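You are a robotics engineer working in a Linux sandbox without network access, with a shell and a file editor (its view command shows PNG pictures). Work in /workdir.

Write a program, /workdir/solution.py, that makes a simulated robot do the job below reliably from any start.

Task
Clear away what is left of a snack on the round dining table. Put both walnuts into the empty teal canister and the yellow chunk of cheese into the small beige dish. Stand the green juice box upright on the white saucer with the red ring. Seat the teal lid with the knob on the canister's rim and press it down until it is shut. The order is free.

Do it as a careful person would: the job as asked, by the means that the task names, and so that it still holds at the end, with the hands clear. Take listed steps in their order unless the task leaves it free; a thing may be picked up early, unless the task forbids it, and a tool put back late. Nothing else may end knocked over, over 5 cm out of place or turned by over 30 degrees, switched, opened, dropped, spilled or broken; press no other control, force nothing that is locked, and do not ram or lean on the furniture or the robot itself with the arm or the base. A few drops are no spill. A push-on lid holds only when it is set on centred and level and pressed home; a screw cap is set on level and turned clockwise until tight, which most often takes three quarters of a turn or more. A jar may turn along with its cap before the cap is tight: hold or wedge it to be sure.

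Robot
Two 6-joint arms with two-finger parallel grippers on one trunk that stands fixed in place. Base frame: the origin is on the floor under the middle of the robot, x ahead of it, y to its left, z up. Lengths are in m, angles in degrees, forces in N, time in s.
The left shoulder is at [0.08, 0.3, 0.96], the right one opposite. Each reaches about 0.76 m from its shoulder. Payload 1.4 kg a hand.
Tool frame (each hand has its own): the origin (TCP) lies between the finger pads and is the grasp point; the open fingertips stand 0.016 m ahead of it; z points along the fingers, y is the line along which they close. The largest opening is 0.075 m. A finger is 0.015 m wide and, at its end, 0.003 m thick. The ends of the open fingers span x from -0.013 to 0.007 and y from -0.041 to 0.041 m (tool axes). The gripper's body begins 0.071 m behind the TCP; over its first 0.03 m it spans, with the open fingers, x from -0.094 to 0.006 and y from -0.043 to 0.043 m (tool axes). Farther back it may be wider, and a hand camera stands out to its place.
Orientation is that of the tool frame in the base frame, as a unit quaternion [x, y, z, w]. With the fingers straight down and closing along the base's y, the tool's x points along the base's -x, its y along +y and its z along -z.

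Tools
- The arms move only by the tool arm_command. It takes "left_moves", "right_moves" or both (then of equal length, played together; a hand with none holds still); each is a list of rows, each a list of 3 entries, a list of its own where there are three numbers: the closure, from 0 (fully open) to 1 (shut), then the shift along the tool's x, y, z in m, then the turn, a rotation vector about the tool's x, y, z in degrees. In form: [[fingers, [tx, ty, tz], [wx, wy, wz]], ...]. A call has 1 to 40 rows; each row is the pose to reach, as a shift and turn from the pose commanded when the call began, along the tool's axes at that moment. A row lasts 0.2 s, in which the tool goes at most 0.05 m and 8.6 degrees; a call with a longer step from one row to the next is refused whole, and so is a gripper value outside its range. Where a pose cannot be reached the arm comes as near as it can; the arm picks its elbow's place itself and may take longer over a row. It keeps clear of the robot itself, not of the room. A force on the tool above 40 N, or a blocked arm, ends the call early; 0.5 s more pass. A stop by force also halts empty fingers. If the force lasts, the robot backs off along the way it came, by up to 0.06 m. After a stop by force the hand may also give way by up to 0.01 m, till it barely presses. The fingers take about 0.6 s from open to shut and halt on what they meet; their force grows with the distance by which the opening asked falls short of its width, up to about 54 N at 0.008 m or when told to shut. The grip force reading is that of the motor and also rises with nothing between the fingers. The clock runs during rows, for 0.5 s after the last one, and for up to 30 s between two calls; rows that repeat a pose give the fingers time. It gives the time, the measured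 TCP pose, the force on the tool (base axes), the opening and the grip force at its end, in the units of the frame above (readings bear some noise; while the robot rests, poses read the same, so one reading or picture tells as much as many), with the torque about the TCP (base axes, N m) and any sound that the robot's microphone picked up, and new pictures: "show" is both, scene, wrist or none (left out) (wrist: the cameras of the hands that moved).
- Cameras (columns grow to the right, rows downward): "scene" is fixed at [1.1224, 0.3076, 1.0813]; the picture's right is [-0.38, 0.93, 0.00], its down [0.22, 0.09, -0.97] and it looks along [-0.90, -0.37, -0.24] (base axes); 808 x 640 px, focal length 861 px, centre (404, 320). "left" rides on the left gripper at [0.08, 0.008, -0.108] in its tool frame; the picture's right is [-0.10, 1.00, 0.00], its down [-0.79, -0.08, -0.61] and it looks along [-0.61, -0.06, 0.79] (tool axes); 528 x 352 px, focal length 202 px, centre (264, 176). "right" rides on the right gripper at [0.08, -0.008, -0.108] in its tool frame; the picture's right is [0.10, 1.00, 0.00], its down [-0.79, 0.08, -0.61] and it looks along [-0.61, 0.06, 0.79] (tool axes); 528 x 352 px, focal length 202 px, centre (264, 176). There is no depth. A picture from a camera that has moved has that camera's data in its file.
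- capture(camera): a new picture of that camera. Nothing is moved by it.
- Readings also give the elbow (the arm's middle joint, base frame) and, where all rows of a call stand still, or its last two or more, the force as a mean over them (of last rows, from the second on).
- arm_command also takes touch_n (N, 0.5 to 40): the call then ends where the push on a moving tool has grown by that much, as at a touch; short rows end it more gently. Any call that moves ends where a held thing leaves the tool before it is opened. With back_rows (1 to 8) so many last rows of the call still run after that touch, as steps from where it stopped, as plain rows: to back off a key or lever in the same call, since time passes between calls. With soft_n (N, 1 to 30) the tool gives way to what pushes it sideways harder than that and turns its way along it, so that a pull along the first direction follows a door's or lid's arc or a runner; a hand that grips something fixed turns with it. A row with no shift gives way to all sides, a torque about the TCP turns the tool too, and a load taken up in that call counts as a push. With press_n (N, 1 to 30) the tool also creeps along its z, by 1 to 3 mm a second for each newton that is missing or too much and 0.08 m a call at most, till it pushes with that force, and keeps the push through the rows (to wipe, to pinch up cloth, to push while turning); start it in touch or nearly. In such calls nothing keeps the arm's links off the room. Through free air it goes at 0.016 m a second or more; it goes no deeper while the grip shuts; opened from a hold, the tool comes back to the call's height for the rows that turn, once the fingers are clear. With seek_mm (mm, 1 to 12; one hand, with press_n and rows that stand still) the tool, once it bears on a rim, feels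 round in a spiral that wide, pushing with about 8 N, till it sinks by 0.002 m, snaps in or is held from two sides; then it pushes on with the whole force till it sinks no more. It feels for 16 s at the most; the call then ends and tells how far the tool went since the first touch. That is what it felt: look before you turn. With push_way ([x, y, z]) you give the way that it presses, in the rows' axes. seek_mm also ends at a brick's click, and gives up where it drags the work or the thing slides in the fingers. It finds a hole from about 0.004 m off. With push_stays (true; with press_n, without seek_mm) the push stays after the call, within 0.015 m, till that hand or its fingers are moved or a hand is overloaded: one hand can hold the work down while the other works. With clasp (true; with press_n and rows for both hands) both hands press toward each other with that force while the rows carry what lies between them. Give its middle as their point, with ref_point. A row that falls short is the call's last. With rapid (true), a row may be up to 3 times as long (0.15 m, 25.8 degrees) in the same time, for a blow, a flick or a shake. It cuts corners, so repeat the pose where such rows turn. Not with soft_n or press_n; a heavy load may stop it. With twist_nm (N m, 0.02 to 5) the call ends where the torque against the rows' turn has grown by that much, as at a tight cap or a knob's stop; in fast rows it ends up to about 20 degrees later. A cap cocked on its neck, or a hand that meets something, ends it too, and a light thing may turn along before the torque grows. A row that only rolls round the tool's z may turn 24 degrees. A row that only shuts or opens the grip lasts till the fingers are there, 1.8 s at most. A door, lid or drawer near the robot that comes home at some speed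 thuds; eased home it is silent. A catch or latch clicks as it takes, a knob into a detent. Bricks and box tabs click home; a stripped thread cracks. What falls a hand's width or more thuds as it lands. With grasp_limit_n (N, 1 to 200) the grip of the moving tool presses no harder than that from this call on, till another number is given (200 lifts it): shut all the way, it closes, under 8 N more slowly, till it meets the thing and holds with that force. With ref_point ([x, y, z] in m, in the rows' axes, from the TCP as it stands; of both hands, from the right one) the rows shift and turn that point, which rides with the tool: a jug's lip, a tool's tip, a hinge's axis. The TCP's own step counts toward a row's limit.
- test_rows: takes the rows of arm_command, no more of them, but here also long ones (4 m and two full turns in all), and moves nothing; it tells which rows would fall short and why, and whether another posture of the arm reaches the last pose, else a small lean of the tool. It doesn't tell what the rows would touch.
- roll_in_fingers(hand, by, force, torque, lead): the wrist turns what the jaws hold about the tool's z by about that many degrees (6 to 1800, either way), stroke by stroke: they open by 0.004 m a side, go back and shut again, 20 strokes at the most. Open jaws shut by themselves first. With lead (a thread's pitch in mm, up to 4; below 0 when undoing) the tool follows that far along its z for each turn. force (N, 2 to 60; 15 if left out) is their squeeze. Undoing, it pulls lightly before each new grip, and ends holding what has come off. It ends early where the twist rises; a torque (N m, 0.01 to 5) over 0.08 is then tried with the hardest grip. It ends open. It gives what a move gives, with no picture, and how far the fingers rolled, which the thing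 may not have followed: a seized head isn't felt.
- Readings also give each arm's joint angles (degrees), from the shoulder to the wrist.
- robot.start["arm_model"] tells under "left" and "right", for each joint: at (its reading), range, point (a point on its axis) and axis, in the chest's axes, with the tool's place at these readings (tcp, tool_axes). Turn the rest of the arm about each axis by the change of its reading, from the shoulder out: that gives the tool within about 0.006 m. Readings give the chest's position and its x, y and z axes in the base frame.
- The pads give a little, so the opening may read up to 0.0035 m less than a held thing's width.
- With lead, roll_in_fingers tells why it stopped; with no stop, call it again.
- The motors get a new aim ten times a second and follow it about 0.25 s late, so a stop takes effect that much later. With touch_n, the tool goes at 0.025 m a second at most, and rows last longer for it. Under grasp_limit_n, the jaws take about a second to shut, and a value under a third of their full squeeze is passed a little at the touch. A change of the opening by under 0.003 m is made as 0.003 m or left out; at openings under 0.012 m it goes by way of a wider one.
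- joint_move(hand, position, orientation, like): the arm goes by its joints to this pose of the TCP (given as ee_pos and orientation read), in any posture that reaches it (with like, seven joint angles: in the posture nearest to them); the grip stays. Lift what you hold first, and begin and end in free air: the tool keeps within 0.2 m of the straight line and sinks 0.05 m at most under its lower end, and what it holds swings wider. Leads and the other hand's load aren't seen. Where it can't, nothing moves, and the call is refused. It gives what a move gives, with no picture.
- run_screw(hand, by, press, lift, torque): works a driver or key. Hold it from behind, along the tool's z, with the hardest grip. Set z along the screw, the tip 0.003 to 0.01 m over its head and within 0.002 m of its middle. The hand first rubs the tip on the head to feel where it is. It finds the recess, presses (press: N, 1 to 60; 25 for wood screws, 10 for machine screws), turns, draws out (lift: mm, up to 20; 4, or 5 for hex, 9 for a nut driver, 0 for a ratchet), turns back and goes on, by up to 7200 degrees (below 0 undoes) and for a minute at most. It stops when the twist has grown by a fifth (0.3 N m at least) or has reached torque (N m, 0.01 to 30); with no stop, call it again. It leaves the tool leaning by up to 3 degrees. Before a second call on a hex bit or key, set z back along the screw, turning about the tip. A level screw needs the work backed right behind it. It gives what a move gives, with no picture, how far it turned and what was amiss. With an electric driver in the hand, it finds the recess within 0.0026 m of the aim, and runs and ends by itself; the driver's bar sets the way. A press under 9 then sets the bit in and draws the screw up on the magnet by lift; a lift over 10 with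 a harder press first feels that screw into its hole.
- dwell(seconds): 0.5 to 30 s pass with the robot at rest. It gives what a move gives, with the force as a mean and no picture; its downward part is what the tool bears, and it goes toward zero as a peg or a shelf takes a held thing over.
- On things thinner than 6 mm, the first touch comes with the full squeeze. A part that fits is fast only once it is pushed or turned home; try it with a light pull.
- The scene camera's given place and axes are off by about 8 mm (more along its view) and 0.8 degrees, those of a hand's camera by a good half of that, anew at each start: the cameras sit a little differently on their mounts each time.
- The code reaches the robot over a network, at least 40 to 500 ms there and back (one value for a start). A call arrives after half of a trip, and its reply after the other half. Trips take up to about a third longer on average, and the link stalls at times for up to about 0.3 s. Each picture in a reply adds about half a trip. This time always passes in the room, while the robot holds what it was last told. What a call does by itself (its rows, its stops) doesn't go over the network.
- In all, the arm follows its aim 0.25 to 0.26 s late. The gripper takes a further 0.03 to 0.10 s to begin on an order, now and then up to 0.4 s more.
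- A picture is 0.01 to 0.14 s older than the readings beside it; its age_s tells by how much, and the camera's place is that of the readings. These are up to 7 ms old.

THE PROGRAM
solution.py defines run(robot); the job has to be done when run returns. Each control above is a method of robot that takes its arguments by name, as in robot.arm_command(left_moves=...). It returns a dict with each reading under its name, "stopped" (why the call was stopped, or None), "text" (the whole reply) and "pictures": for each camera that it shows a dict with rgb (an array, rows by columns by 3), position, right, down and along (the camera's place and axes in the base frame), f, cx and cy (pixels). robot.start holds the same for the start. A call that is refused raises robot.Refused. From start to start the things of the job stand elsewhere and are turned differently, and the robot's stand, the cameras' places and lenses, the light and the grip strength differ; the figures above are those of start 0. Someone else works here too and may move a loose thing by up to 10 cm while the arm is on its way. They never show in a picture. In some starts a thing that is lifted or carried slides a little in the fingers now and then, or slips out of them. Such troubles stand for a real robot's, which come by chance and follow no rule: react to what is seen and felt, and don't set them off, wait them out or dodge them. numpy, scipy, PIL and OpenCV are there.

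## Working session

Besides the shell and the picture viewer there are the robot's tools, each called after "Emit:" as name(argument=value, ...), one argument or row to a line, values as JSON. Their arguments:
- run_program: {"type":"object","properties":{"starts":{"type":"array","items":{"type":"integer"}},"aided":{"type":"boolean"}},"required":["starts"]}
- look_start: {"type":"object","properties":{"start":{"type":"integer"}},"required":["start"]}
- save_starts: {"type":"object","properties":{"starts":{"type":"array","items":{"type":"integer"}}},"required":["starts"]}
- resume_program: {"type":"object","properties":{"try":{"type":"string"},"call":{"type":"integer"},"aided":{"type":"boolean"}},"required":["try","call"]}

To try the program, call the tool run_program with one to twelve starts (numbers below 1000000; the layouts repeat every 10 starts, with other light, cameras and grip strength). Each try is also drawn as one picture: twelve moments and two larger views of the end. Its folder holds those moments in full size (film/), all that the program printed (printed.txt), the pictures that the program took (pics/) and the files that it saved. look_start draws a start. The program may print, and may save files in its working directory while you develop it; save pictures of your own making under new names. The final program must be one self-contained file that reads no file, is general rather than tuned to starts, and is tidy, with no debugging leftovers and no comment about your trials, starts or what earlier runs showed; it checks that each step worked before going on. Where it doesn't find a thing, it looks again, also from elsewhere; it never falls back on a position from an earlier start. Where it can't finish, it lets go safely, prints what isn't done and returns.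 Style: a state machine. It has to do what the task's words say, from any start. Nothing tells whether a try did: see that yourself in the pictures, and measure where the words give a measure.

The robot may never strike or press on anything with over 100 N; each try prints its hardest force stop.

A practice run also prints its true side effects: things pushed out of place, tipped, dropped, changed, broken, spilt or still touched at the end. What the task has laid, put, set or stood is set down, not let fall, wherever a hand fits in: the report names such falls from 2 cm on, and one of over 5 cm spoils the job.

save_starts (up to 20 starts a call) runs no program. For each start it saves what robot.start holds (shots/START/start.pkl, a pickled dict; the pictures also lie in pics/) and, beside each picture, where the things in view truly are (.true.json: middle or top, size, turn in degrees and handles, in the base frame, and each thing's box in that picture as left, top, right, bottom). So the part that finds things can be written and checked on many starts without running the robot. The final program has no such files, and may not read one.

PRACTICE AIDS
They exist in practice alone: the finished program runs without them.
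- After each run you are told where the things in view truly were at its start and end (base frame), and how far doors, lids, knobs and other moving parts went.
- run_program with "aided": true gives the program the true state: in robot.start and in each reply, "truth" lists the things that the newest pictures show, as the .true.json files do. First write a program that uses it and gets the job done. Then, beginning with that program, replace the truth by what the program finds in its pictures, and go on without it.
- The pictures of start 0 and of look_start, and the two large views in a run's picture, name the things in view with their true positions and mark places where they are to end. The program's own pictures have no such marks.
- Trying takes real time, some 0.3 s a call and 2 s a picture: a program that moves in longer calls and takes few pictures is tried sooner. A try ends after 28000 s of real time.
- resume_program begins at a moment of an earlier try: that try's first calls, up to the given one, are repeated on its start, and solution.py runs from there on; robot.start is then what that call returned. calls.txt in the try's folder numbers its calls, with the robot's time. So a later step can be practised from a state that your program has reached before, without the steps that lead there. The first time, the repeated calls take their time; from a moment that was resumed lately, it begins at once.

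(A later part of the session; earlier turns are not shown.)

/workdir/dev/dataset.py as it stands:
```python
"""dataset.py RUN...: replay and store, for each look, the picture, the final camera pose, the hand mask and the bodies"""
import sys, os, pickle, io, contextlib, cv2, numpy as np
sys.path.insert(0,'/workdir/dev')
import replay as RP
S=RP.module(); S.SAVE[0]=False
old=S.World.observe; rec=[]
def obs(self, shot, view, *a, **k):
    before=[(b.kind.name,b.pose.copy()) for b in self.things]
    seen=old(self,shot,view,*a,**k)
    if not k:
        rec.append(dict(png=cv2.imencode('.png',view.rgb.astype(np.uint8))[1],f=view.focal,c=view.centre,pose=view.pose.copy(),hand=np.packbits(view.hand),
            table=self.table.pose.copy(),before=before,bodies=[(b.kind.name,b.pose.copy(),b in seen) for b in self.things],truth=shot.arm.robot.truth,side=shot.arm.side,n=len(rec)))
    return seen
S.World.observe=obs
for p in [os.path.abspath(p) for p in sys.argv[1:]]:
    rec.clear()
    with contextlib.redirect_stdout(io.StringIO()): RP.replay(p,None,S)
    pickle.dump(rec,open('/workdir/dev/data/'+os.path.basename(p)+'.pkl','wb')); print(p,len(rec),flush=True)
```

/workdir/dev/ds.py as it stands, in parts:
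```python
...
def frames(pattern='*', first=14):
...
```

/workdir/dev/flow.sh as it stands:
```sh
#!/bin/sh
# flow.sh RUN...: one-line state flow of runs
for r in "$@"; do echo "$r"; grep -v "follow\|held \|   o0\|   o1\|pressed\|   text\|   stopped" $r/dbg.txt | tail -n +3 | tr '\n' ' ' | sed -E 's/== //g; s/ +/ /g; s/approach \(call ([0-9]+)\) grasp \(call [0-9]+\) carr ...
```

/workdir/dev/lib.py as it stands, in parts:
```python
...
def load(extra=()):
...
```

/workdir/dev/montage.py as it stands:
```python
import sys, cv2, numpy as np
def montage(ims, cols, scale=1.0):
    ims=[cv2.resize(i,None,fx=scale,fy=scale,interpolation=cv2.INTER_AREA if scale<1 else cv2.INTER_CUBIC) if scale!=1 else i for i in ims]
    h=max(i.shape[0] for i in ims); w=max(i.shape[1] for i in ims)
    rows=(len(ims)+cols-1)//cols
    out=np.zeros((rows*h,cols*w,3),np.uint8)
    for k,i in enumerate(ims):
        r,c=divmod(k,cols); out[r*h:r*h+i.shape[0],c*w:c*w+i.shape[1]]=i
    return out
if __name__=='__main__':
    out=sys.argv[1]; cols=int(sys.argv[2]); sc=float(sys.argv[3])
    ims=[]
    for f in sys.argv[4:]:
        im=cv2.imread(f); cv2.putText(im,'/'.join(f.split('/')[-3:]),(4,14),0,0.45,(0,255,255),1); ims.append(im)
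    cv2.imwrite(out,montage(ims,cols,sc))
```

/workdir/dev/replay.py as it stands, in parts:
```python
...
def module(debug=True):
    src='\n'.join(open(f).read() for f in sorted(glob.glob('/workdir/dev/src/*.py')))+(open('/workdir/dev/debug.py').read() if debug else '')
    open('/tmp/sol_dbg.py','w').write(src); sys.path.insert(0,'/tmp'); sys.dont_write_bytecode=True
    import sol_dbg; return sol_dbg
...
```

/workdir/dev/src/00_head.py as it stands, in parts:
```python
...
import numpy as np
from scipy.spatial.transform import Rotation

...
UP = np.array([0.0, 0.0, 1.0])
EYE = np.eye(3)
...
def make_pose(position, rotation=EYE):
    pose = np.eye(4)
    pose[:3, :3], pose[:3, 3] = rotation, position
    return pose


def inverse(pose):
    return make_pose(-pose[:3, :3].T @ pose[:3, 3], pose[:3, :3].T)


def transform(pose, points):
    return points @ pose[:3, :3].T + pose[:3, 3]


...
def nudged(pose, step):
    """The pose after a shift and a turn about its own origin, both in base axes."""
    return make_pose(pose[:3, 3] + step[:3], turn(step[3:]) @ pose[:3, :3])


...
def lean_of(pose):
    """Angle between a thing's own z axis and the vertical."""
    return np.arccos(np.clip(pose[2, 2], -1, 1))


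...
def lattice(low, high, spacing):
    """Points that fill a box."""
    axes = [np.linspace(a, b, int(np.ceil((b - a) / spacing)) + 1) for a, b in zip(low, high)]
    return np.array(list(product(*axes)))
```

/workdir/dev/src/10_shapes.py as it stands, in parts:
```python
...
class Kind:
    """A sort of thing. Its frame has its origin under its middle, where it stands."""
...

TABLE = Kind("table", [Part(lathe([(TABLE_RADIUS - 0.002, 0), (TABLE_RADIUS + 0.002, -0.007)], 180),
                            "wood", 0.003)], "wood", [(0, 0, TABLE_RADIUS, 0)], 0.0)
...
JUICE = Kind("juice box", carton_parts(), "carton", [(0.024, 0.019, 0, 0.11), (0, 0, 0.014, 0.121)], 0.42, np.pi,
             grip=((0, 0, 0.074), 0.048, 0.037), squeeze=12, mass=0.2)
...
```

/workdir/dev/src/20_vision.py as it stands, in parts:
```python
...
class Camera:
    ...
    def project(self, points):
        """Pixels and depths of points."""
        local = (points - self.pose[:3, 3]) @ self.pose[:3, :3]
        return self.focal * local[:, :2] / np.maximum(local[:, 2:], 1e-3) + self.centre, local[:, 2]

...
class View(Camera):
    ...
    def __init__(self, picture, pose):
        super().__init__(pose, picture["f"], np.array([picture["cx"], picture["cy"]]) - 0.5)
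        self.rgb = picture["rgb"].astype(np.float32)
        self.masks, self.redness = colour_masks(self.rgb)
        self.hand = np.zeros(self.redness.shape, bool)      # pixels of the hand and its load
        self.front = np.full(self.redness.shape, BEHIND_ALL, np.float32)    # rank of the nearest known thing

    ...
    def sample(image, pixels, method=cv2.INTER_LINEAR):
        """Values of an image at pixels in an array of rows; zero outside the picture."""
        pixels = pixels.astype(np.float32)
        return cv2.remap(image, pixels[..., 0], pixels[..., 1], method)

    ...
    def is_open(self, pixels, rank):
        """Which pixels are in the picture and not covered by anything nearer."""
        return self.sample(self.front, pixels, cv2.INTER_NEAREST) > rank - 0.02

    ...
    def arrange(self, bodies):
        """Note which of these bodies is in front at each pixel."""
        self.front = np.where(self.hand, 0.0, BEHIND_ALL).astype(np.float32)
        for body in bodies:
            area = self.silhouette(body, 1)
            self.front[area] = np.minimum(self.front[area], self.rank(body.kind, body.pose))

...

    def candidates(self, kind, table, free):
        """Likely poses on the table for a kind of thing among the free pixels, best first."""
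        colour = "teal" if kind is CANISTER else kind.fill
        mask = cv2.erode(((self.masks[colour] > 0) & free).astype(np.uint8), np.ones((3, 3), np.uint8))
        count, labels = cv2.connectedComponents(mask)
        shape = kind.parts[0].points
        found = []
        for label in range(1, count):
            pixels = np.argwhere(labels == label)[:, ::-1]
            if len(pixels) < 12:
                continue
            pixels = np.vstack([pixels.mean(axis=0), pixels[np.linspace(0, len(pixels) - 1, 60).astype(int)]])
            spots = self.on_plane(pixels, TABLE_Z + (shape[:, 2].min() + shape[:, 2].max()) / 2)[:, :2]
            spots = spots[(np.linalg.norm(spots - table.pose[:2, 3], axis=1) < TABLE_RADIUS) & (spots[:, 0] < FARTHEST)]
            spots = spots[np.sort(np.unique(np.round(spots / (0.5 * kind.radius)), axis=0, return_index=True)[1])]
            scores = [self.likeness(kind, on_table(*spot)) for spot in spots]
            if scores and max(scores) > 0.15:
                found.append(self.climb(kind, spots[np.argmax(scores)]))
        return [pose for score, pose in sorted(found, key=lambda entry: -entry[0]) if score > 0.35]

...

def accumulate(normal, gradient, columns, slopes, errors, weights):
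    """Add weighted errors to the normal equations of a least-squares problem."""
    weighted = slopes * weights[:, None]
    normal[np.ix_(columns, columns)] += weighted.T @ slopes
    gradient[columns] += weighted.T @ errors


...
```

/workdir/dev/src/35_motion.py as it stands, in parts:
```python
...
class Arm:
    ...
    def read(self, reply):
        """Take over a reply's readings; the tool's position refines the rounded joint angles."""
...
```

Emit:
run_program(
  starts=[27,29,22,33],
  aided=true,
)

```text
start 27: the program ran to its end; ended at 349 s after 195 calls; force stops 0; side effects: none; picture: runs/012_start27/film.png
truly, at the start (base frame, m): walnut middle [0.397, 0.103, 0.755], turned 112.0 degrees; canister middle [0.478, 0.181, 0.807], turned -52.0 degrees; walnut middle [0.52, 0.02, 0.754], turned 55.0 degrees; cheese chunk middle [0.491, -0.413, 0.76], turned -143.0 degrees; nut dish middle [0.353, -0.248, 0.755], turned -178.0 degrees; juice box middle [0.455, -0.298, 0.799], turned -79.0 degrees; saucer middle [0.368, -0.036, 0.749], turned 59.0 degrees; lid middle [0.455, -0.298, 0.856], turned -79.0 degrees; lid middle [0.593, 0.246, 0.762], turned -45.0 degrees; starched lace doily middle [0.688, -0.245, 0.741], turned -53.0 degrees; crystal paperweight middle [0.701, -0.235, 0.782], turned -52.0 degrees
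truly, at the end (base frame, m): canister middle [0.478, 0.181, 0.807], turned -52.0 degrees; cheese chunk middle [0.352, -0.248, 0.77], turned -165.0 degrees; nut dish middle [0.353, -0.248, 0.755], turned -178.0 degrees; juice box middle [0.361, -0.042, 0.803], turned -45.0 degrees; saucer middle [0.368, -0.036, 0.749], turned 59.0 degrees; lid middle [0.478, 0.181, 0.883], turned -15.0 degrees

start 29: the program ran to its end; ended at 314 s after 188 calls; force stops 0; side effects: none; picture: runs/012_start29/film.png
truly, at the start (base frame, m): walnut middle [0.407, 0.067, 0.755], turned -178.0 degrees; canister middle [0.532, 0.042, 0.807], turned 137.0 degrees; walnut middle [0.569, -0.1, 0.754], turned 60.0 degrees; cheese chunk middle [0.554, -0.274, 0.76], turned 96.0 degrees; nut dish middle [0.403, -0.345, 0.755], turned -147.0 degrees; juice box middle [0.462, -0.216, 0.799], turned -90.0 degrees; saucer middle [0.431, -0.064, 0.749], turned -45.0 degrees; lid middle [0.462, -0.216, 0.856], turned -90.0 degrees; lid middle [0.628, 0.211, 0.762], turned -45.0 degrees; starched lace doily middle [0.723, -0.281, 0.741], turned -53.0 degrees; crystal paperweight middle [0.736, -0.271, 0.782], turned -52.0 degrees
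truly, at the end (base frame, m): canister middle [0.532, 0.042, 0.807], turned 136.0 degrees; cheese chunk middle [0.403, -0.345, 0.77], turned 165.0 degrees; nut dish middle [0.403, -0.345, 0.755], turned -147.0 degrees; juice box middle [0.417, -0.071, 0.803], turned -149.0 degrees; saucer middle [0.431, -0.064, 0.749], turned -45.0 degrees

start 22: the program ran to its end; ended at 358 s after 207 calls; force stops 0; side effects: none; picture: runs/012_start22/film.png
truly, at the start (base frame, m): walnut middle [0.409, 0.106, 0.755], turned -151.0 degrees; canister middle [0.521, 0.045, 0.807], turned -39.0 degrees; walnut middle [0.528, -0.155, 0.754], turned -101.0 degrees; cheese chunk middle [0.554, -0.289, 0.76], turned 132.0 degrees; nut dish middle [0.422, -0.387, 0.755], turned 6.0 degrees; juice box middle [0.398, -0.209, 0.799], turned 35.0 degrees; saucer middle [0.424, -0.074, 0.749], turned -43.0 degrees; lid middle [0.398, -0.209, 0.856], turned 35.0 degrees; lid middle [0.628, 0.211, 0.762], turned -45.0 degrees; starched lace doily middle [0.723, -0.281, 0.741], turned -53.0 degrees; crystal paperweight middle [0.736, -0.271, 0.782], turned -52.0 degrees
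truly, at the end (base frame, m): canister middle [0.521, 0.044, 0.807], turned -39.0 degrees; cheese chunk middle [0.422, -0.387, 0.77], turned 165.0 degrees; nut dish middle [0.422, -0.387, 0.755], turned 6.0 degrees; juice box middle [0.42, -0.075, 0.803], turned 31.0 degrees; saucer middle [0.424, -0.074, 0.749], turned -43.0 degrees

start 33: the program ran to its end; ended at 331 s after 188 calls; force stops 0; side effects: none; picture: runs/012_start33/film.png
truly, at the start (base frame, m): walnut middle [0.353, 0.151, 0.755], turned -111.0 degrees; canister middle [0.459, 0.216, 0.807], turned -136.0 degrees; walnut middle [0.642, 0.027, 0.754], turned 70.0 degrees; cheese chunk middle [0.415, -0.351, 0.76], turned 77.0 degrees; nut dish middle [0.333, -0.146, 0.755], turned -136.0 degrees; juice box middle [0.426, -0.206, 0.799], turned -119.0 degrees; saucer middle [0.396, 0.042, 0.749], turned -45.0 degrees; lid middle [0.426, -0.206, 0.856], turned -119.0 degrees; lid middle [0.593, 0.317, 0.762], turned -45.0 degrees; starched lace doily middle [0.688, -0.175, 0.741], turned -53.0 degrees; crystal paperweight middle [0.701, -0.165, 0.782], turned -52.0 degrees
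truly, at the end (base frame, m): canister middle [0.459, 0.216, 0.807], turned -136.0 degrees; cheese chunk middle [0.333, -0.146, 0.77], turned 29.0 degrees; nut dish middle [0.333, -0.146, 0.755], turned -136.0 degrees; juice box middle [0.393, 0.041, 0.803], turned -135.0 degrees; saucer middle [0.396, 0.042, 0.749], turned -45.0 degrees; lid middle [0.459, 0.216, 0.883], turned -45.0 degrees
```

```bash
cd /workdir; sh dev/flow.sh runs/012*; python dev/events.py runs/012* | grep -v "SLIDE walnut" | cut -c1-140; for r in runs/012*; do grep -A14 "== press" $r/dbg.txt | cut -c1-120 | sed '/== check/,$d'; done
```

```text
runs/012_start22
juice box[ 39.9 -20.9] right y35 t18 c1.78 AGCS@46 ck cheese[ 55.6 -29.1] right y-48 t18 c2.14 AGCS@70 ck walnut[ 52.9 -15.7] right y57 t18 c2.24 AGCS@97 ck walnut[41.1 10.6] left y-30 t32 c2.97 AGCS@120 ck lid[63. 21.] left y-15 t25 c1.85 AGCS@145 press@172 ck choose@181 verify@181 choose@206 finish@206 

runs/012_start27
juice box[ 47.3 -30.3] right y10 t18 c2.15 AGCS@46 ck cheese[ 51. -42.] right y37 t18 c2.15 AGCS@72 ck walnut[54. 1.8] left y-22 t25 c2.79 AGCS@98 ck walnut[41.5 10. ] left y-85 t0 c3.66 AGCS@122 ck lid[61.1 24.3] left y-45 t32 c2.22 AGCS@145 press@172 ck choose@181 verify@181 choose@194 finish@194 

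runs/012_start29
juice box[ 45.8 -22. ] right y89 t25 c2.19 AGCS@45 ck walnut[ 56.7 -10.4] right y32 t25 c2.37 AGCS@68 ck walnut[40.3 6.4] left y-12 t32 c2.47 AGCS@92 ck cheese[ 55.1 -27.9] right y-85 t10 c2.51 AGCS@117 ck lid[62.9 20.6] left y-15 t25 c1.85 AGCS@143 press@165 ck choose@174 verify@174 choose@187 finish@187 

runs/012_start33
juice box[ 42.2 -20.3] right y62 t18 c1.85 AGCS@45 ck cheese[ 41.2 -35. ] right y77 t10 c2.35 AGCS@68 ck walnut[63.9 3.1] left y-36 t39 c3.02 AGCS@92 ck walnut[34.8 15.4] left y-64 t10 c3.61 AGCS@118 ck lid[58.8 32. ] left y-15 t18 c1.75 AGCS@141 press@165 ck choose@174 verify@174 choose@187 finish@187 

runs/012_start22
  117:thud
  174:snap
runs/012_start27
  60:SLIDE juice box tool[-7. 11.  3.] base[-1. 13. -1.] tilt 1->1 gap 45.5 F 14.0
  87:SLIDE cheese chunk tool[-5.  7.  1.] base[4. 8. 0.] tilt 0->3 gap 30.1 F 4.2
  174:snap
runs/012_start29
  89:thud
  167:snap
runs/012_start33
  115:thud
  167:snap
== press (call 172)
      follow 10 err [ 0.7 -0.5  3. ] 0.3° F [ 6.2 -3.   2.5]
   text 174 ['heard: snap']
      follow 4 err [-0.7 -0.9 -0.9] 0.2° F [ 3.6 -2.   9.4]
      follow 4 err [-0.5  1.1 -3.1] 0.4° F [-2.7  2.7 12.9]
      follow 6 err [ 1.8 -0.   2.2] 0.6° F [-1.5  1.4 -1.8]
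      follow 5 err [-0.6 -0.1  1.2] 0.2° F [-7.2  4.6 -2.3]
== press (call 172)
      follow 10 err [0.9 0.9 1.7] 0.2° F [ 1.  -0.2  2.1]
   text 174 ['heard: snap']
      follow 4 err [ 0.5 -0.2 -0.2] 0.2° F [-0.7  0.8  9.8]
      follow 4 err [ 0.3  2.8 -1.6] 0.6° F [ 0.9  2.8 16. ]
      follow 6 err [1.2 0.6 2.3] 0.4° F [-1.1 -0.2 -2.5]
      follow 5 err [ 1.2 -0.1 -1.5] 0.3° F [-0.3  0.8 -3.1]
== press (call 165)
      follow 10 err [ 0.3 -0.5  2.6] 0.6° F [ 5.9 -4.   0.6]
   text 167 ['heard: snap']
      follow 4 err [-0.2 -0.9 -1.5] 0.4° F [ 5.9 -2.5 10. ]
      follow 4 err [-0.8  0.6 -4.1] 0.4° F [ 5.5 -3.1 15.6]
      follow 6 err [-0.6  1.5  2.1] 0.3° F [-9.1  6.3 -2.9]
      follow 5 err [0.5 0.6 1.9] 0.2° F [-8.3  4.4 -3.5]
== press (call 165)
      follow 10 err [0.7 0.1 2.3] 0.4° F [-0.5  0.4  1. ]
   text 167 ['heard: snap']
      follow 4 err [ 0.  -0.2 -0.9] 0.1° F [-0.9  0.9  7.2]
      follow 4 err [ 0.6  3.8 -2.2] 0.9° F [-2.5  1.9 14. ]
      follow 6 err [1.4 1.  1.6] 0.7° F [-1.4  1.4 -0.4]
      follow 5 err [-1.8 -0.4 -2.1] 0.4° F [-0.4  0.3 -4.5]
```

```bash
cd /workdir; sed -n '/== approach/,/== choose/p' runs/012_start29/dbg.txt | head -24 | cut -c1-230; python - <<'EOF'
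import pickle
s,log=pickle.load(open('runs/012_start29/log.pkl','rb'))
for i,(n,k,r) in enumerate(log,1):
    for t in r.get('truth') or []:
        if t['name']=='juice box' and 45<i<70 : print(i,t['centre'],t['foot_top_z'],t['tilt'],t['yaw'])
        if t['name']=='lid' and t['size'][0]>.03 and i>170: print(i,t)
EOF
```

```text
== approach (call 45)
      follow 39 err [-0.2  0.2  1.2] 0.3° F [-0.9 -0.8  1.6]
   o014 right wob [ 0.9 -2.   0.8] canister(-3.7,-3.2) juice box(-4.0,-3.8,-1°) saucer(-4.4,-2.6) walnut(-3.6,-2.3,5°) walnut(-2.5,-3.1,-11°)
== grasp (call 49)
      follow 11 err [ 0.6 -0.4  0.2] 0.2° F [-3.1 -0.7  2.5]
   o015 right wob [ 0.2 -1.1  0.2] juice box(-4.2,-3.7,-2°) cheese(-4.5,-5.0,-0°)
      follow 5 err [-2.4  0.6 -1.7] 0.3° F [-1.4  0.  -5.5]
   held fit d [-3.6 -0.2 10.7] [ 0.2  0.2 -0.4] lean 0.2 z 16.8 gap 36.7 juice box(-5.0,5.8,-2°) [([0.767, 0.886], 0)]
   o016 right wob [-0.  -0.4 -0.4] saucer(-4.3,-2.6) cheese(-4.4,-4.9,-0°) walnut(-2.2,-3.0,-13°)
== carry (call 56)
      follow 21 err [-0.4 -2.1 -0.3] 0.2° F [-3.4 -3.1 -2.5]
   held same d [0. 0. 0.] [0. 0. 0.] lean 0.2 z 50.0 gap 36.7 juice box(2.4,2.7,-1°) [([0.802, 0.921], 1)]
   o017 right wob [ 0.2 -0.7 -0.2] canister(-3.5,-3.3) saucer(-4.3,-2.7) cheese(-4.4,-5.3,-0°) walnut(-3.5,-2.2,3°) walnut(-2.1,-3.0,-12°) doily(-10.9,-9.3)
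== set_down (call 59)
      follow 2 err [-0.7  0.6 -0.1] 0.2° F [-1.  -1.3 -0.1]
   held same d [0. 0. 0.] [0. 0. 0.] lean 0.2 z 42.1 gap 36.7 juice box(3.7,3.7,-2°) [([0.793, 0.912], 1)]
   o018 right wob [ 0.1 -0.9 -0.2] canister(-3.4,-3.5) saucer(-4.3,-2.9) cheese(-4.4,-5.6,-0°) walnut(-3.5,-2.3,1°) walnut(-2.1,-3.1,-12°) doily(-11.2,-9.0)
      follow 8 err [-0.5  0.2  0.9] 0.3° F [0.3 0.4 0.1]
      follow 4 err [-4.  -3.  -8.8] 1.6° F [ 1.7  0.1 -2. ]
      follow 11 err [-1.1 -0.7 -3. ] 0.1° F [-0.9 -0.6 -2.9]
== check (call 66)
   o019 right wob [-0.5  0.4 -0.4] canister(-3.5,-3.7) saucer(-4.4,-3.2) cheese(-4.7,-6.1,-0°) walnut(-3.5,-2.4,1°) walnut(-2.2,-3.5,-13°) doily(-11.6,-8.9) juice box(4.1,-0.1,-5°)
== choose (call 68)
== approach (call 68)
46 [0.462, -0.216, 0.799] [0.74, 0.858] 0 -90.0
47 [0.462, -0.216, 0.799] [0.74, 0.858] 0 -90.0
48 [0.462, -0.216, 0.799] [0.74, 0.858] 0 -90.0
49 [0.462, -0.216, 0.799] [0.74, 0.858] 0 -90.0
50 [0.462, -0.216, 0.799] [0.74, 0.858] 0 -90.0
51 [0.462, -0.216, 0.799] [0.74, 0.858] 0 -90.0
52 [0.462, -0.216, 0.799] [0.74, 0.858] 0 -90.0
53 [0.462, -0.216, 0.799] [0.74, 0.858] 0 -90.0
54 [0.459, -0.216, 0.826] [0.767, 0.885] 0 -90.0
55 [0.459, -0.216, 0.826] [0.767, 0.886] 0 -90.0
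56 [0.459, -0.216, 0.826] [0.767, 0.886] 0 -90.0
57 [0.424, -0.071, 0.861] [0.802, 0.921] 1 -149.0
58 [0.424, -0.071, 0.862] [0.802, 0.921] 1 -149.0
59 [0.424, -0.071, 0.862] [0.802, 0.921] 1 -149.0
60 [0.423, -0.069, 0.853] [0.793, 0.912] 1 -148.0
61 [0.422, -0.069, 0.853] [0.793, 0.912] 1 -148.0
62 [0.422, -0.069, 0.853] [0.793, 0.912] 1 -148.0
63 [0.423, -0.068, 0.816] [0.757, 0.875] 0 -148.0
64 [0.418, -0.07, 0.806] [0.746, 0.866] 1 -148.0
65 [0.417, -0.071, 0.803] [0.744, 0.862] 0 -149.0
66 [0.417, -0.071, 0.803] [0.744, 0.862] 0 -149.0
67 [0.417, -0.071, 0.803] [0.744, 0.862] 0 -149.0
68 [0.417, -0.071, 0.803] [0.744, 0.862] 0 -149.0
69 [0.417, -0.071, 0.803] [0.744, 0.862] 0 -149.0
171 {'name': 'lid', 'centre': [0.532, 0.042, 0.883], 'size': [0.112, 0.112, 0.044], 'yaw': -60.0, 'tilt': 0, 'foot_top_z': [0.861, 0.905], 'handles': [[0.532, 0.042, 0.9]]}
172 {'name': 'lid', 'centre': [0.532, 0.042, 0.883], 'size': [0.112, 0.112, 0.044], 'yaw': -60.0, 'tilt': 0, 'foot_top_z': [0.861, 0.905], 'handles': [[0.532, 0.042, 0.9]]}
173 {'name': 'lid', 'centre': [0.532, 0.042, 0.883], 'size': [0.112, 0.112, 0.044], 'yaw': -60.0, 'tilt': 0, 'foot_top_z': [0.861, 0.905], 'handles': [[0.532, 0.042, 0.9]]}
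174 {'name': 'lid', 'centre': [0.532, 0.042, 0.883], 'size': [0.112, 0.112, 0.044], 'yaw': -60.0, 'tilt': 0, 'foot_top_z': [0.861, 0.905], 'handles': [[0.532, 0.042, 0.9]]}
175 {'name': 'lid', 'centre': [0.532, 0.042, 0.883], 'size': [0.112, 0.112, 0.044], 'yaw': -60.0, 'tilt': 0, 'foot_top_z': [0.861, 0.905], 'handles': [[0.532, 0.042, 0.9]]}
176 {'name': 'lid', 'centre': [0.532, 0.042, 0.883], 'size': [0.112, 0.112, 0.044], 'yaw': -60.0, 'tilt': 0, 'foot_top_z': [0.861, 0.905], 'handles': [[0.532, 0.042, 0.9]]}
177 {'name': 'lid', 'centre': [0.532, 0.042, 0.883], 'size': [0.112, 0.112, 0.044], 'yaw': -60.0, 'tilt': 0, 'foot_top_z': [0.861, 0.905], 'handles': [[0.532, 0.042, 0.9]]}
178 {'name': 'lid', 'centre': [0.532, 0.042, 0.883], 'size': [0.112, 0.112, 0.044], 'yaw': -60.0, 'tilt': 0, 'foot_top_z': [0.861, 0.905], 'handles': [[0.532, 0.042, 0.9]]}
181 {'name': 'lid', 'centre': [0.532, 0.042, 0.883], 'size': [0.112, 0.112, 0.044], 'yaw': -60.0, 'tilt': 0, 'foot_top_z': [0.861, 0.905], 'handles': [[0.532, 0.042, 0.9]]}
182 {'name': 'lid', 'centre': [0.532, 0.042, 0.883], 'size': [0.112, 0.112, 0.044], 'yaw': -60.0, 'tilt': 0, 'foot_top_z': [0.861, 0.905], 'handles': [[0.532, 0.042, 0.9]]}
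183 {'name': 'lid', 'centre': [0.532, 0.042, 0.883], 'size': [0.112, 0.112, 0.044], 'yaw': -60.0, 'tilt': 0, 'foot_top_z': [0.861, 0.905], 'handles': [[0.532, 0.042, 0.9]]}
184 {'name': 'lid', 'centre': [0.532, 0.042, 0.883], 'size': [0.112, 0.112, 0.044], 'yaw': -60.0, 'tilt': 0, 'foot_top_z': [0.861, 0.905], 'handles': [[0.532, 0.042, 0.9]]}
185 {'name': 'lid', 'centre': [0.532, 0.042, 0.883], 'size': [0.112, 0.112, 0.044], 'yaw': -60.0, 'tilt': 0, 'foot_top_z': [0.861, 0.905], 'handles': [[0.532, 0.042, 0.9]]}
186 {'name': 'lid', 'centre': [0.532, 0.042, 0.883], 'size': [0.112, 0.112, 0.044], 'yaw': -60.0, 'tilt': 0, 'foot_top_z': [0.861, 0.905], 'handles': [[0.532, 0.042, 0.9]]}
187 {'name': 'lid', 'centre': [0.532, 0.042, 0.883], 'size': [0.112, 0.112, 0.044], 'yaw': -60.0, 'tilt': 0, 'foot_top_z': [0.861, 0.905], 'handles': [[0.532, 0.042, 0.9]]}
```

View /workdir/runs/012_start29/film.png

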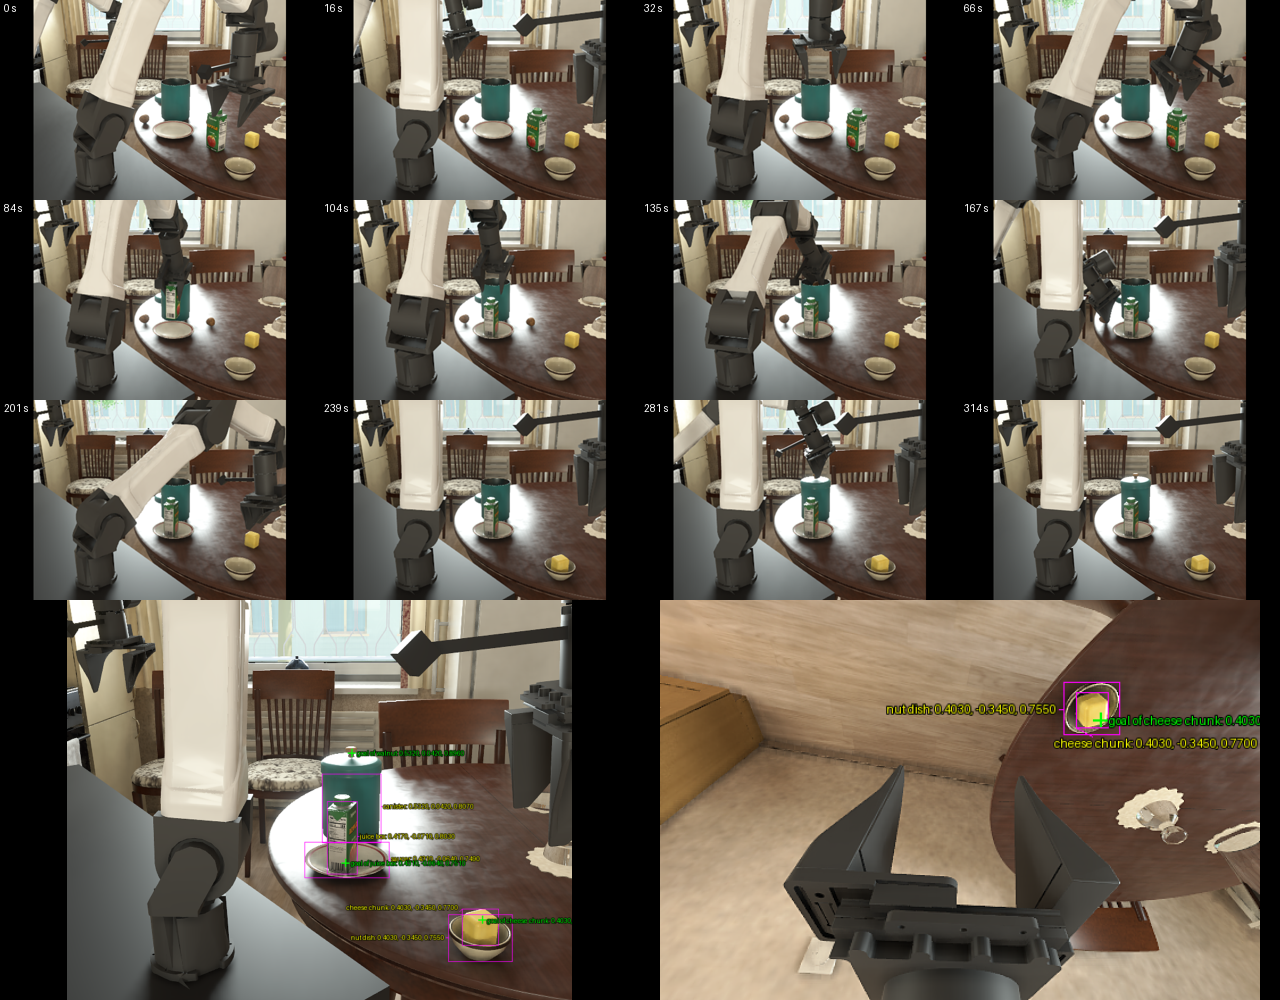

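```bash
cd /workdir; grep "held.*juice" runs/012*/dbg.txt | cut -c10-150; python - <<'EOF'
import cv2,sys
sys.path.insert(0,'dev')
from montage import montage
ims=[cv2.imread(f'runs/012_start{s}/o0{k}.jpg')[40:640,280:780] for s,k in ((29,15),(29,16),(29,18),(27,15),(27,16),(27,18))]
cv2.imwrite('/tmp/m.png',montage(ims,3,.75))
EOF
```

```text
start22/dbg.txt:   held fit d [-1.   0.3  3. ] [0.2 2.6 0.4] lean 3.0 z 25.3 gap 36.2 juice box(5.1,3.5,-0°) [([0.767, 0.886], 0)]
start22/dbg.txt:   held same d [0. 0. 0.] [0. 0. 0.] lean 0.3 z 50.6 gap 36.2 juice box(4.9,3.6,0°) [([0.793, 0.913], 2)]
start22/dbg.txt:   held same d [0. 0. 0.] [0. 0. 0.] lean 0.1 z 43.1 gap 36.2 juice box(5.9,3.9,0°) [([0.785, 0.905], 3)]
start27/dbg.txt:   held same d [0. 0. 0.] [0. 0. 0.] lean 0.5 z 29.5 gap 45.5 juice box(22.2,-4.8,1°) [([0.768, 0.887], 1)]
start27/dbg.txt:   held fit d [-2.5  0.5  4.2] [0.3 1.3 1. ] lean 1.6 z 47.5 gap 45.5 juice box(20.5,4.4,-0°) [([0.789, 0.908], 1)]
start27/dbg.txt:   held same d [0. 0. 0.] [0. 0. 0.] lean 0.8 z 38.1 gap 45.5 juice box(21.2,4.6,0°) [([0.78, 0.899], 0)]
start29/dbg.txt:   held fit d [-3.6 -0.2 10.7] [ 0.2  0.2 -0.4] lean 0.2 z 16.8 gap 36.7 juice box(-5.0,5.8,-2°) [([0.767, 0.886], 0)]
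start29/dbg.txt:   held same d [0. 0. 0.] [0. 0. 0.] lean 0.2 z 50.0 gap 36.7 juice box(2.4,2.7,-1°) [([0.802, 0.921], 1)]
start29/dbg.txt:   held same d [0. 0. 0.] [0. 0. 0.] lean 0.2 z 42.1 gap 36.7 juice box(3.7,3.7,-2°) [([0.793, 0.912], 1)]
start33/dbg.txt:   held same d [0. 0. 0.] [0. 0. 0.] lean 0.2 z 27.7 gap 35.7 juice box(-3.2,3.3,1°) [([0.768, 0.886], 0)]
start33/dbg.txt:   held same d [0. 0. 0.] [0. 0. 0.] lean 0.1 z 51.6 gap 35.7 juice box(-4.9,4.6,0°) [([0.791, 0.91], 0)]
start33/dbg.txt:   held same d [0. 0. 0.] [0. 0. 0.] lean 0.2 z 41.8 gap 35.7 juice box(-4.5,3.5,-0°) [([0.782, 0.901], 0)]
```

View /tmp/m.png

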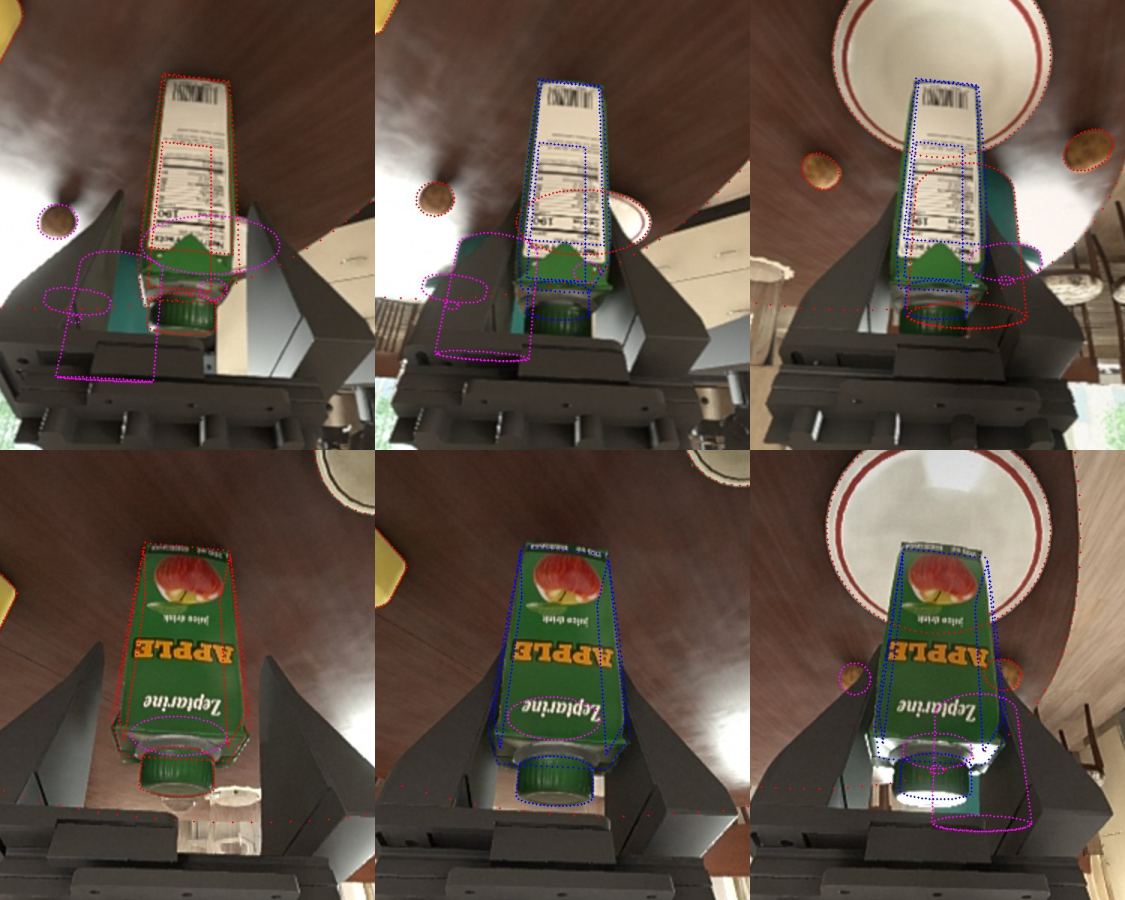

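```bash
cd /workdir; export OMP_NUM_THREADS=1; (python dev/dataset.py runs/012_start22 runs/012_start27 & python dev/dataset.py runs/012_start29 runs/012_start33; wait)
python - <<'EOF'
def sub(p, *pairs):
    p='dev/src/'+p; s=open(p).read()
    for a,b in pairs:
        assert s.count(a)==1,(p,a,s.count(a))
        s=s.replace(a,b)
    open(p,'w').write(s)
sub('10_shapes.py', ('''TABLE = Kind(''','''def carton_sides():
    """Points on each printed side of the juice box, with the side's outward normal."""
    for sign in (1, -1):
        yield lattice((0.0232 * sign, -0.014, 0.005), (0.0232 * sign, 0.014, 0.096), 0.002), sign * EYE[0]
        yield lattice((-0.02, 0.018 * sign, 0.005), (0.02, 0.018 * sign, 0.096), 0.002), sign * EYE[1]


TABLE = Kind('''))
sub('20_vision.py', ('''    def candidates(self, kind, table, free):
''','''    def shades(self, points, blur):
        """The picture's brightness at points."""
        if blur not in self.blurred:
            self.blurred[blur] = np.log(cv2.GaussianBlur(self.rgb.mean(axis=2), (0, 0), blur) + 10)
        return self.sample(self.blurred[blur], self.project(points)[0][None])[0]

    def read_print(self, pose):
        """Points on the juice box's side that faces the camera most, and their shades at each blur."""
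        sight = transform(inverse(pose), self.pose[:3, 3]) - UP * JUICE.height / 2
        points = max(carton_sides(), key=lambda side: side[1] @ sight)[0]
        points = points[self.is_open(self.project(transform(pose, points))[0][None], 1.0e-1)[0]]
        return points, {blur: self.shades(transform(pose, points), blur) for blur in (3.0, 1.2)}

    def find_print(self, pose, pivot, points, shades):
        """Where the held box is, going by its print, and how well that matches.

        It may have slid down from its pose and turned a little about a pivot.
        """
        def moved(step):
            return nudged(make_pose(pivot), step) @ make_pose(-pivot) @ pose

        def likeness(step, blur):
            spots = transform(moved(step), points)
            seen = self.is_open(self.project(spots)[0][None], 0.1)[0]
            strain = ((step / [0.004, 0.004, 0.1, 0.06, 0.06, 0.06]) ** 2).sum()
            return np.corrcoef(shades[blur][seen], self.shades(spots[seen], blur))[0, 1] - 0.02 * strain if seen.sum() > 50 else -1.0

        best = max((np.r_[shift, 0, 0, 0] for shift in lattice((-0.003, -0.003, -0.045), (0.003, 0.003, 0.003), 0.003)),
                   key=lambda step: likeness(step, 3.0))
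        for blur, size in ((3.0, 0.002), (3.0, 0.001), (1.2, 0.001), (1.2, 0.0005)):
            moves = np.vstack([np.zeros(6), np.eye(6), -np.eye(6)]) * size * [1, 1, 1, 12, 12, 12]
            for _ in range(8):
                best = max(best + moves, key=lambda step: likeness(step, blur))
        return moved(best), likeness(best, 1.2)

    def candidates(self, kind, table, free):
'''),
('''        self.hand = np.zeros(''','''        self.blurred = {}
        self.hand = np.zeros('''))
EOF
cat > dev/t_print.py <<'EOF'
import sys,time; sys.path.insert(0,'/workdir/dev')
from ds import *
np.set_printoptions(precision=1,suppress=True)
ref=None
for name,v,bodies,r in frames(sys.argv[1] if len(sys.argv)>1 else '*'):
    j=[b for b in bodies if b.kind is S.JUICE]
    t=[t for t in r['truth'] if t['name']=='juice box']
    if r['n']==14: ref=None
    if j:
        if t: ref=(v,j[0].pose,r['side'],np.array(t[0]['centre'])-S.transform(j[0].pose,S.UP*.06))
        continue
    if ref is None or not t: continue
    v0,p0,side,off=ref
    v.hand[:]=False; v.hand[270:]=True; v.arrange([])
    pr=v0.read_print(p0); pose=v.pose@S.inverse(v0.pose)@p0; t0=time.time()
    got,like=v.find_print(pose,S.transform(pose,S.UP*.08),*pr)
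    e=lambda p:(S.transform(p,S.UP*.06)+off-t[0]['centre'])*1e3
    print(name,len(pr[0]),'like %.2f'%like,'pred err',e(pose),'fit err',e(got),'lean %.1f vs %d'%(np.degrees(S.lean_of(got)),t[0]['tilt']),'%.2fs'%(time.time()-t0))
EOF
python dev/t_print.py
```

```text
/workdir/runs/012_start29 48
/workdir/runs/012_start22 52
/workdir/runs/012_start33 48
/workdir/runs/012_start27 48
011_start22:16 705 like 0.93 pred err [-0.5 -1.1 -0.3] fit err [ 2.2  1.6 -3.3] lean 2.0 vs 1 0.08s
011_start22:17 705 like 0.84 pred err [ 0.3 -1.  -0.9] fit err [ 3.4  1.9 -4.4] lean 1.9 vs 2 0.08s
011_start22:18 705 like 0.86 pred err [-0.  -0.4 -0.9] fit err [ 3.   2.4 -3.9] lean 1.5 vs 2 0.08s
011_start24:16 705 like 0.80 pred err [-2.  -0.  -7.9] fit err [-3.6  1.  -0.8] lean 5.9 vs 0 0.08s
011_start24:17 705 like 0.52 pred err [-2.  -0.2 -8.1] fit err [ 0.5  2.  -1.1] lean 0.1 vs 1 0.09s
011_start24:18 705 like 0.54 pred err [-1.7  0.3 -8.7] fit err [ 1.2  3.3 -2.7] lean 1.1 vs 0 0.08s
011_start25:16 705 like 0.95 pred err [ 0.4 -0.8 -3.4] fit err [ 1.7 -0.7 -2.9] lean 1.5 vs 1 0.08s
011_start25:17 705 like 0.88 pred err [ 0.3  2.6 -3.1] fit err [ 2.5  4.8 -4.6] lean 1.3 vs 3 0.08s
011_start25:18 705 like 0.86 pred err [ 0.4  1.9 -3.4] fit err [ 2.6  4.2 -4.9] lean 1.4 vs 3 0.08s
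011_start27:16 987 like 0.92 pred err [ 9.8 -0.1 30.3] fit err [ 5.6  1.  -9.7] lean 3.1 vs 1 0.09s
011_start27:17 987 like 0.33 pred err [ 4.   6.2 32.1] fit err [  4.    7.7 -13.9] lean 0.8 vs 2 0.09s
011_start27:18 987 like 0.35 pred err [ 5.3  8.6 32. ] fit err [  3.4   8.  -13.5] lean 3.8 vs 1 0.09s
011_start29:16 705 like 0.90 pred err [-2.7  2.   0.2] fit err [-2.3  2.6 -1.8] lean 1.1 vs 1 0.08s
011_start29:17 705 like 0.85 pred err [1.  2.7 0.2] fit err [ 0.9 -0.1  1.2] lean 3.4 vs 3 0.08s
011_start29:18 705 like 0.90 pred err [ 0.4  2.4 -0.3] fit err [ 2.4  2.1 -3.3] lean 1.5 vs 3 0.08s
011_start36:16 705 like 0.95 pred err [ 6.  -5.2 31.5] fit err [  5.4  -2.7 -10.5] lean 2.1 vs 2 0.08s
011_start36:17 705 like 0.68 pred err [ 6.6 -5.5 32.4] fit err [  6.7  -4.5 -11.6] lean 0.9 vs 1 0.09s
011_start36:18 705 like 0.74 pred err [ 6.8 -6.6 31.5] fit err [  5.   -3.7 -10. ] lean 2.7 vs 1 0.08s
012_start22:16 705 like 0.96 pred err [2.9 1.5 0.2] fit err [ 1.9  1.2 -3.8] lean 1.6 vs 0 0.08s
012_start22:17 705 like 0.83 pred err [4.1 0.8 0.2] fit err [ 5.6  2.3 -6.8] lean 1.1 vs 2 0.08s
012_start22:18 705 like 0.83 pred err [4.5 1.4 0.5] fit err [ 6.3  3.5 -8.5] lean 2.0 vs 3 0.08s
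012_start27:16 987 like 0.93 pred err [ 3.6 -1.2 -3.1] fit err [ 1.8 -0.2 -1.1] lean 1.3 vs 1 0.09s
012_start27:17 987 like 0.63 pred err [ 1.9  2.8 -2.9] fit err [ 1.7  4.6 -2.9] lean 1.4 vs 1 0.09s
012_start27:18 987 like 0.61 pred err [ 1.9  3.6 -2.9] fit err [ 1.5  5.4 -2.9] lean 0.8 vs 0 0.09s
012_start29:16 705 like 0.89 pred err [-0.3  0.9 -2.6] fit err [-0.3  1.5 -0.5] lean 1.1 vs 0 0.08s
012_start29:17 705 like 0.88 pred err [ 1.4  1.4 -3.9] fit err [ 1.4  1.3 -0.9] lean 0.6 vs 1 0.08s
012_start29:18 705 like 0.89 pred err [ 1.5  1.2 -3.7] fit err [ 2.1  1.2 -0.7] lean 0.7 vs 1 0.08s
012_start33:16 705 like 0.86 pred err [ 1.7 -0.9 -0.5] fit err [-1.3 -0.9  0.5] lean 0.1 vs 0 0.08s
012_start33:17 705 like 0.69 pred err [ 0.3 -0.2 -1.2] fit err [ 0.2  2.6 -3.2] lean 0.9 vs 0 0.08s
012_start33:18 705 like 0.70 pred err [ 0.5 -0.8 -0.3] fit err [ 0.3  1.4 -2.3] lean 1.3 vs 0 0.08s
```

```bash
cd /workdir; export OMP_NUM_THREADS=1; python - <<'EOF'
p='dev/src/20_vision.py'; s=open(p).read()
a=s.index('    def find_print('); b=s.index('    def candidates(')
s=s[:a]+'''    def find_print(self, pose, pivot, points, shades):
        """Where the held box is, going by its print, and how well that matches.

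        It may have slid down from its pose and turned a little about a pivot.
        """
        spread = np.array([0.005, 0.005, 0.03, 0.06, 0.06, 0.06])

        def moved(step):
            return nudged(make_pose(pivot), step) @ make_pose(-pivot) @ pose

        def mismatch(step, blur):
            now = self.shades(transform(moved(step), points), blur)
            return np.r_[standardised(now) - standardised(shades[blur]), 0.05 * step / spread]

        best = min((np.r_[shift, 0, 0, 0] for shift in lattice((-0.003, -0.003, -0.045), (0.003, 0.003, 0.003), 0.003)),
                   key=lambda step: (mismatch(step, 3.0) ** 2).sum())
        for blur in shades:
            best = least_squares(lambda units: mismatch((units - 10) * spread, blur), best / spread + 10, diff_step=0.004).x
            best = (best - 10) * spread
        return moved(best), 1 - (mismatch(best, blur)[:-6] ** 2).sum() / 2

'''+s[b:]
s=s.replace('''def accumulate(''','''def standardised(values):
    values = values - values.mean()
    return values / (np.linalg.norm(values) + 1e-9)


def accumulate(''')
open(p,'w').write(s)
p='dev/src/00_head.py'; s=open(p).read()
s=s.replace('from scipy.spatial','from scipy.optimize import least_squares\nfrom scipy.spatial'); open(p,'w').write(s)
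EOF
python dev/t_print.py
```

```text
011_start22:16 705 like 0.95 pred err [-0.5 -1.1 -0.3] fit err [ 1.1  1.  -1.6] lean 1.3 vs 1 0.04s
011_start22:17 705 like 0.85 pred err [ 0.3 -1.  -0.9] fit err [ 3.1  0.6 -3.3] lean 2.9 vs 2 0.04s
011_start22:18 705 like 0.88 pred err [-0.  -0.4 -0.9] fit err [ 1.9  1.  -2.1] lean 2.7 vs 2 0.04s
011_start24:16 705 like 0.88 pred err [-2.  -0.  -7.9] fit err [-4.  -0.5 -2.3] lean 7.9 vs 0 0.07s
011_start24:17 705 like 0.53 pred err [-2.  -0.2 -8.1] fit err [ 0.5  1.1 -0.2] lean 0.7 vs 1 0.04s
011_start24:18 705 like 0.56 pred err [-1.7  0.3 -8.7] fit err [0.4 0.5 0.3] lean 0.3 vs 0 0.04s
011_start25:16 705 like 0.96 pred err [ 0.4 -0.8 -3.4] fit err [ 1.8 -0.4 -2.7] lean 1.8 vs 1 0.03s
011_start25:17 705 like 0.89 pred err [ 0.3  2.6 -3.1] fit err [ 1.2  4.  -2.7] lean 2.2 vs 3 0.04s
011_start25:18 705 like 0.88 pred err [ 0.4  1.9 -3.4] fit err [ 0.6  2.3 -1.6] lean 2.6 vs 3 0.04s
011_start27:16 987 like 0.98 pred err [ 9.8 -0.1 30.3] fit err [ 2.9  0.3 -5.4] lean 1.9 vs 1 0.05s
011_start27:17 987 like 0.33 pred err [ 4.   6.2 32.1] fit err [  4.5   8.9 -16.3] lean 1.5 vs 2 0.04s
011_start27:18 987 like 0.35 pred err [ 5.3  8.6 32. ] fit err [  5.    9.6 -17.9] lean 4.9 vs 1 0.04s
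011_start29:16 705 like 0.91 pred err [-2.7  2.   0.2] fit err [-1.2  1.3 -0. ] lean 1.0 vs 1 0.04s
011_start29:17 705 like 0.87 pred err [1.  2.7 0.2] fit err [1.7 0.6 0.1] lean 3.1 vs 3 0.04s
011_start29:18 705 like 0.91 pred err [ 0.4  2.4 -0.3] fit err [ 1.1  0.9 -0.8] lean 2.5 vs 3 0.04s
011_start36:16 705 like 0.98 pred err [ 6.  -5.2 31.5] fit err [ 3.6 -2.4 -7.8] lean 2.1 vs 2 0.03s
011_start36:17 705 like 0.71 pred err [ 6.6 -5.5 32.4] fit err [ 3.9 -2.7 -5.8] lean 0.1 vs 1 0.04s
011_start36:18 705 like 0.78 pred err [ 6.8 -6.6 31.5] fit err [ 2.7 -1.9 -5. ] lean 2.0 vs 1 0.04s
012_start22:16 705 like 0.97 pred err [2.9 1.5 0.2] fit err [ 0.8  1.1 -2.4] lean 1.5 vs 0 0.04s
012_start22:17 705 like 0.84 pred err [4.1 0.8 0.2] fit err [ 2.   0.5 -2.2] lean 2.9 vs 2 0.04s
012_start22:18 705 like 0.84 pred err [4.5 1.4 0.5] fit err [ 1.4  1.3 -1.4] lean 3.5 vs 3 0.03s
012_start27:16 987 like 0.94 pred err [ 3.6 -1.2 -3.1] fit err [-0.4 -0.2  1.5] lean 0.3 vs 1 0.04s
012_start27:17 987 like 0.63 pred err [ 1.9  2.8 -2.9] fit err [-1.1  1.6  1.6] lean 0.9 vs 1 0.04s
012_start27:18 987 like 0.62 pred err [ 1.9  3.6 -2.9] fit err [-0.5  2.9  0.4] lean 0.9 vs 0 0.04s
012_start29:16 705 like 0.90 pred err [-0.3  0.9 -2.6] fit err [ 0.2  1.4 -0.4] lean 1.4 vs 0 0.04s
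012_start29:17 705 like 0.88 pred err [ 1.4  1.4 -3.9] fit err [ 2.2  1.1 -0.9] lean 0.7 vs 1 0.04s
012_start29:18 705 like 0.89 pred err [ 1.5  1.2 -3.7] fit err [ 1.6  1.1 -0. ] lean 1.0 vs 1 0.03s
012_start33:16 705 like 0.91 pred err [ 1.7 -0.9 -0.5] fit err [ 0.3  1.2 -2.4] lean 1.6 vs 0 0.04s
012_start33:17 705 like 0.70 pred err [ 0.3 -0.2 -1.2] fit err [-0.2  2.2 -2.5] lean 0.6 vs 0 0.04s
012_start33:18 705 like 0.70 pred err [ 0.5 -0.8 -0.3] fit err [-0.4  1.  -1.1] lean 0.8 vs 0 0.04s
```

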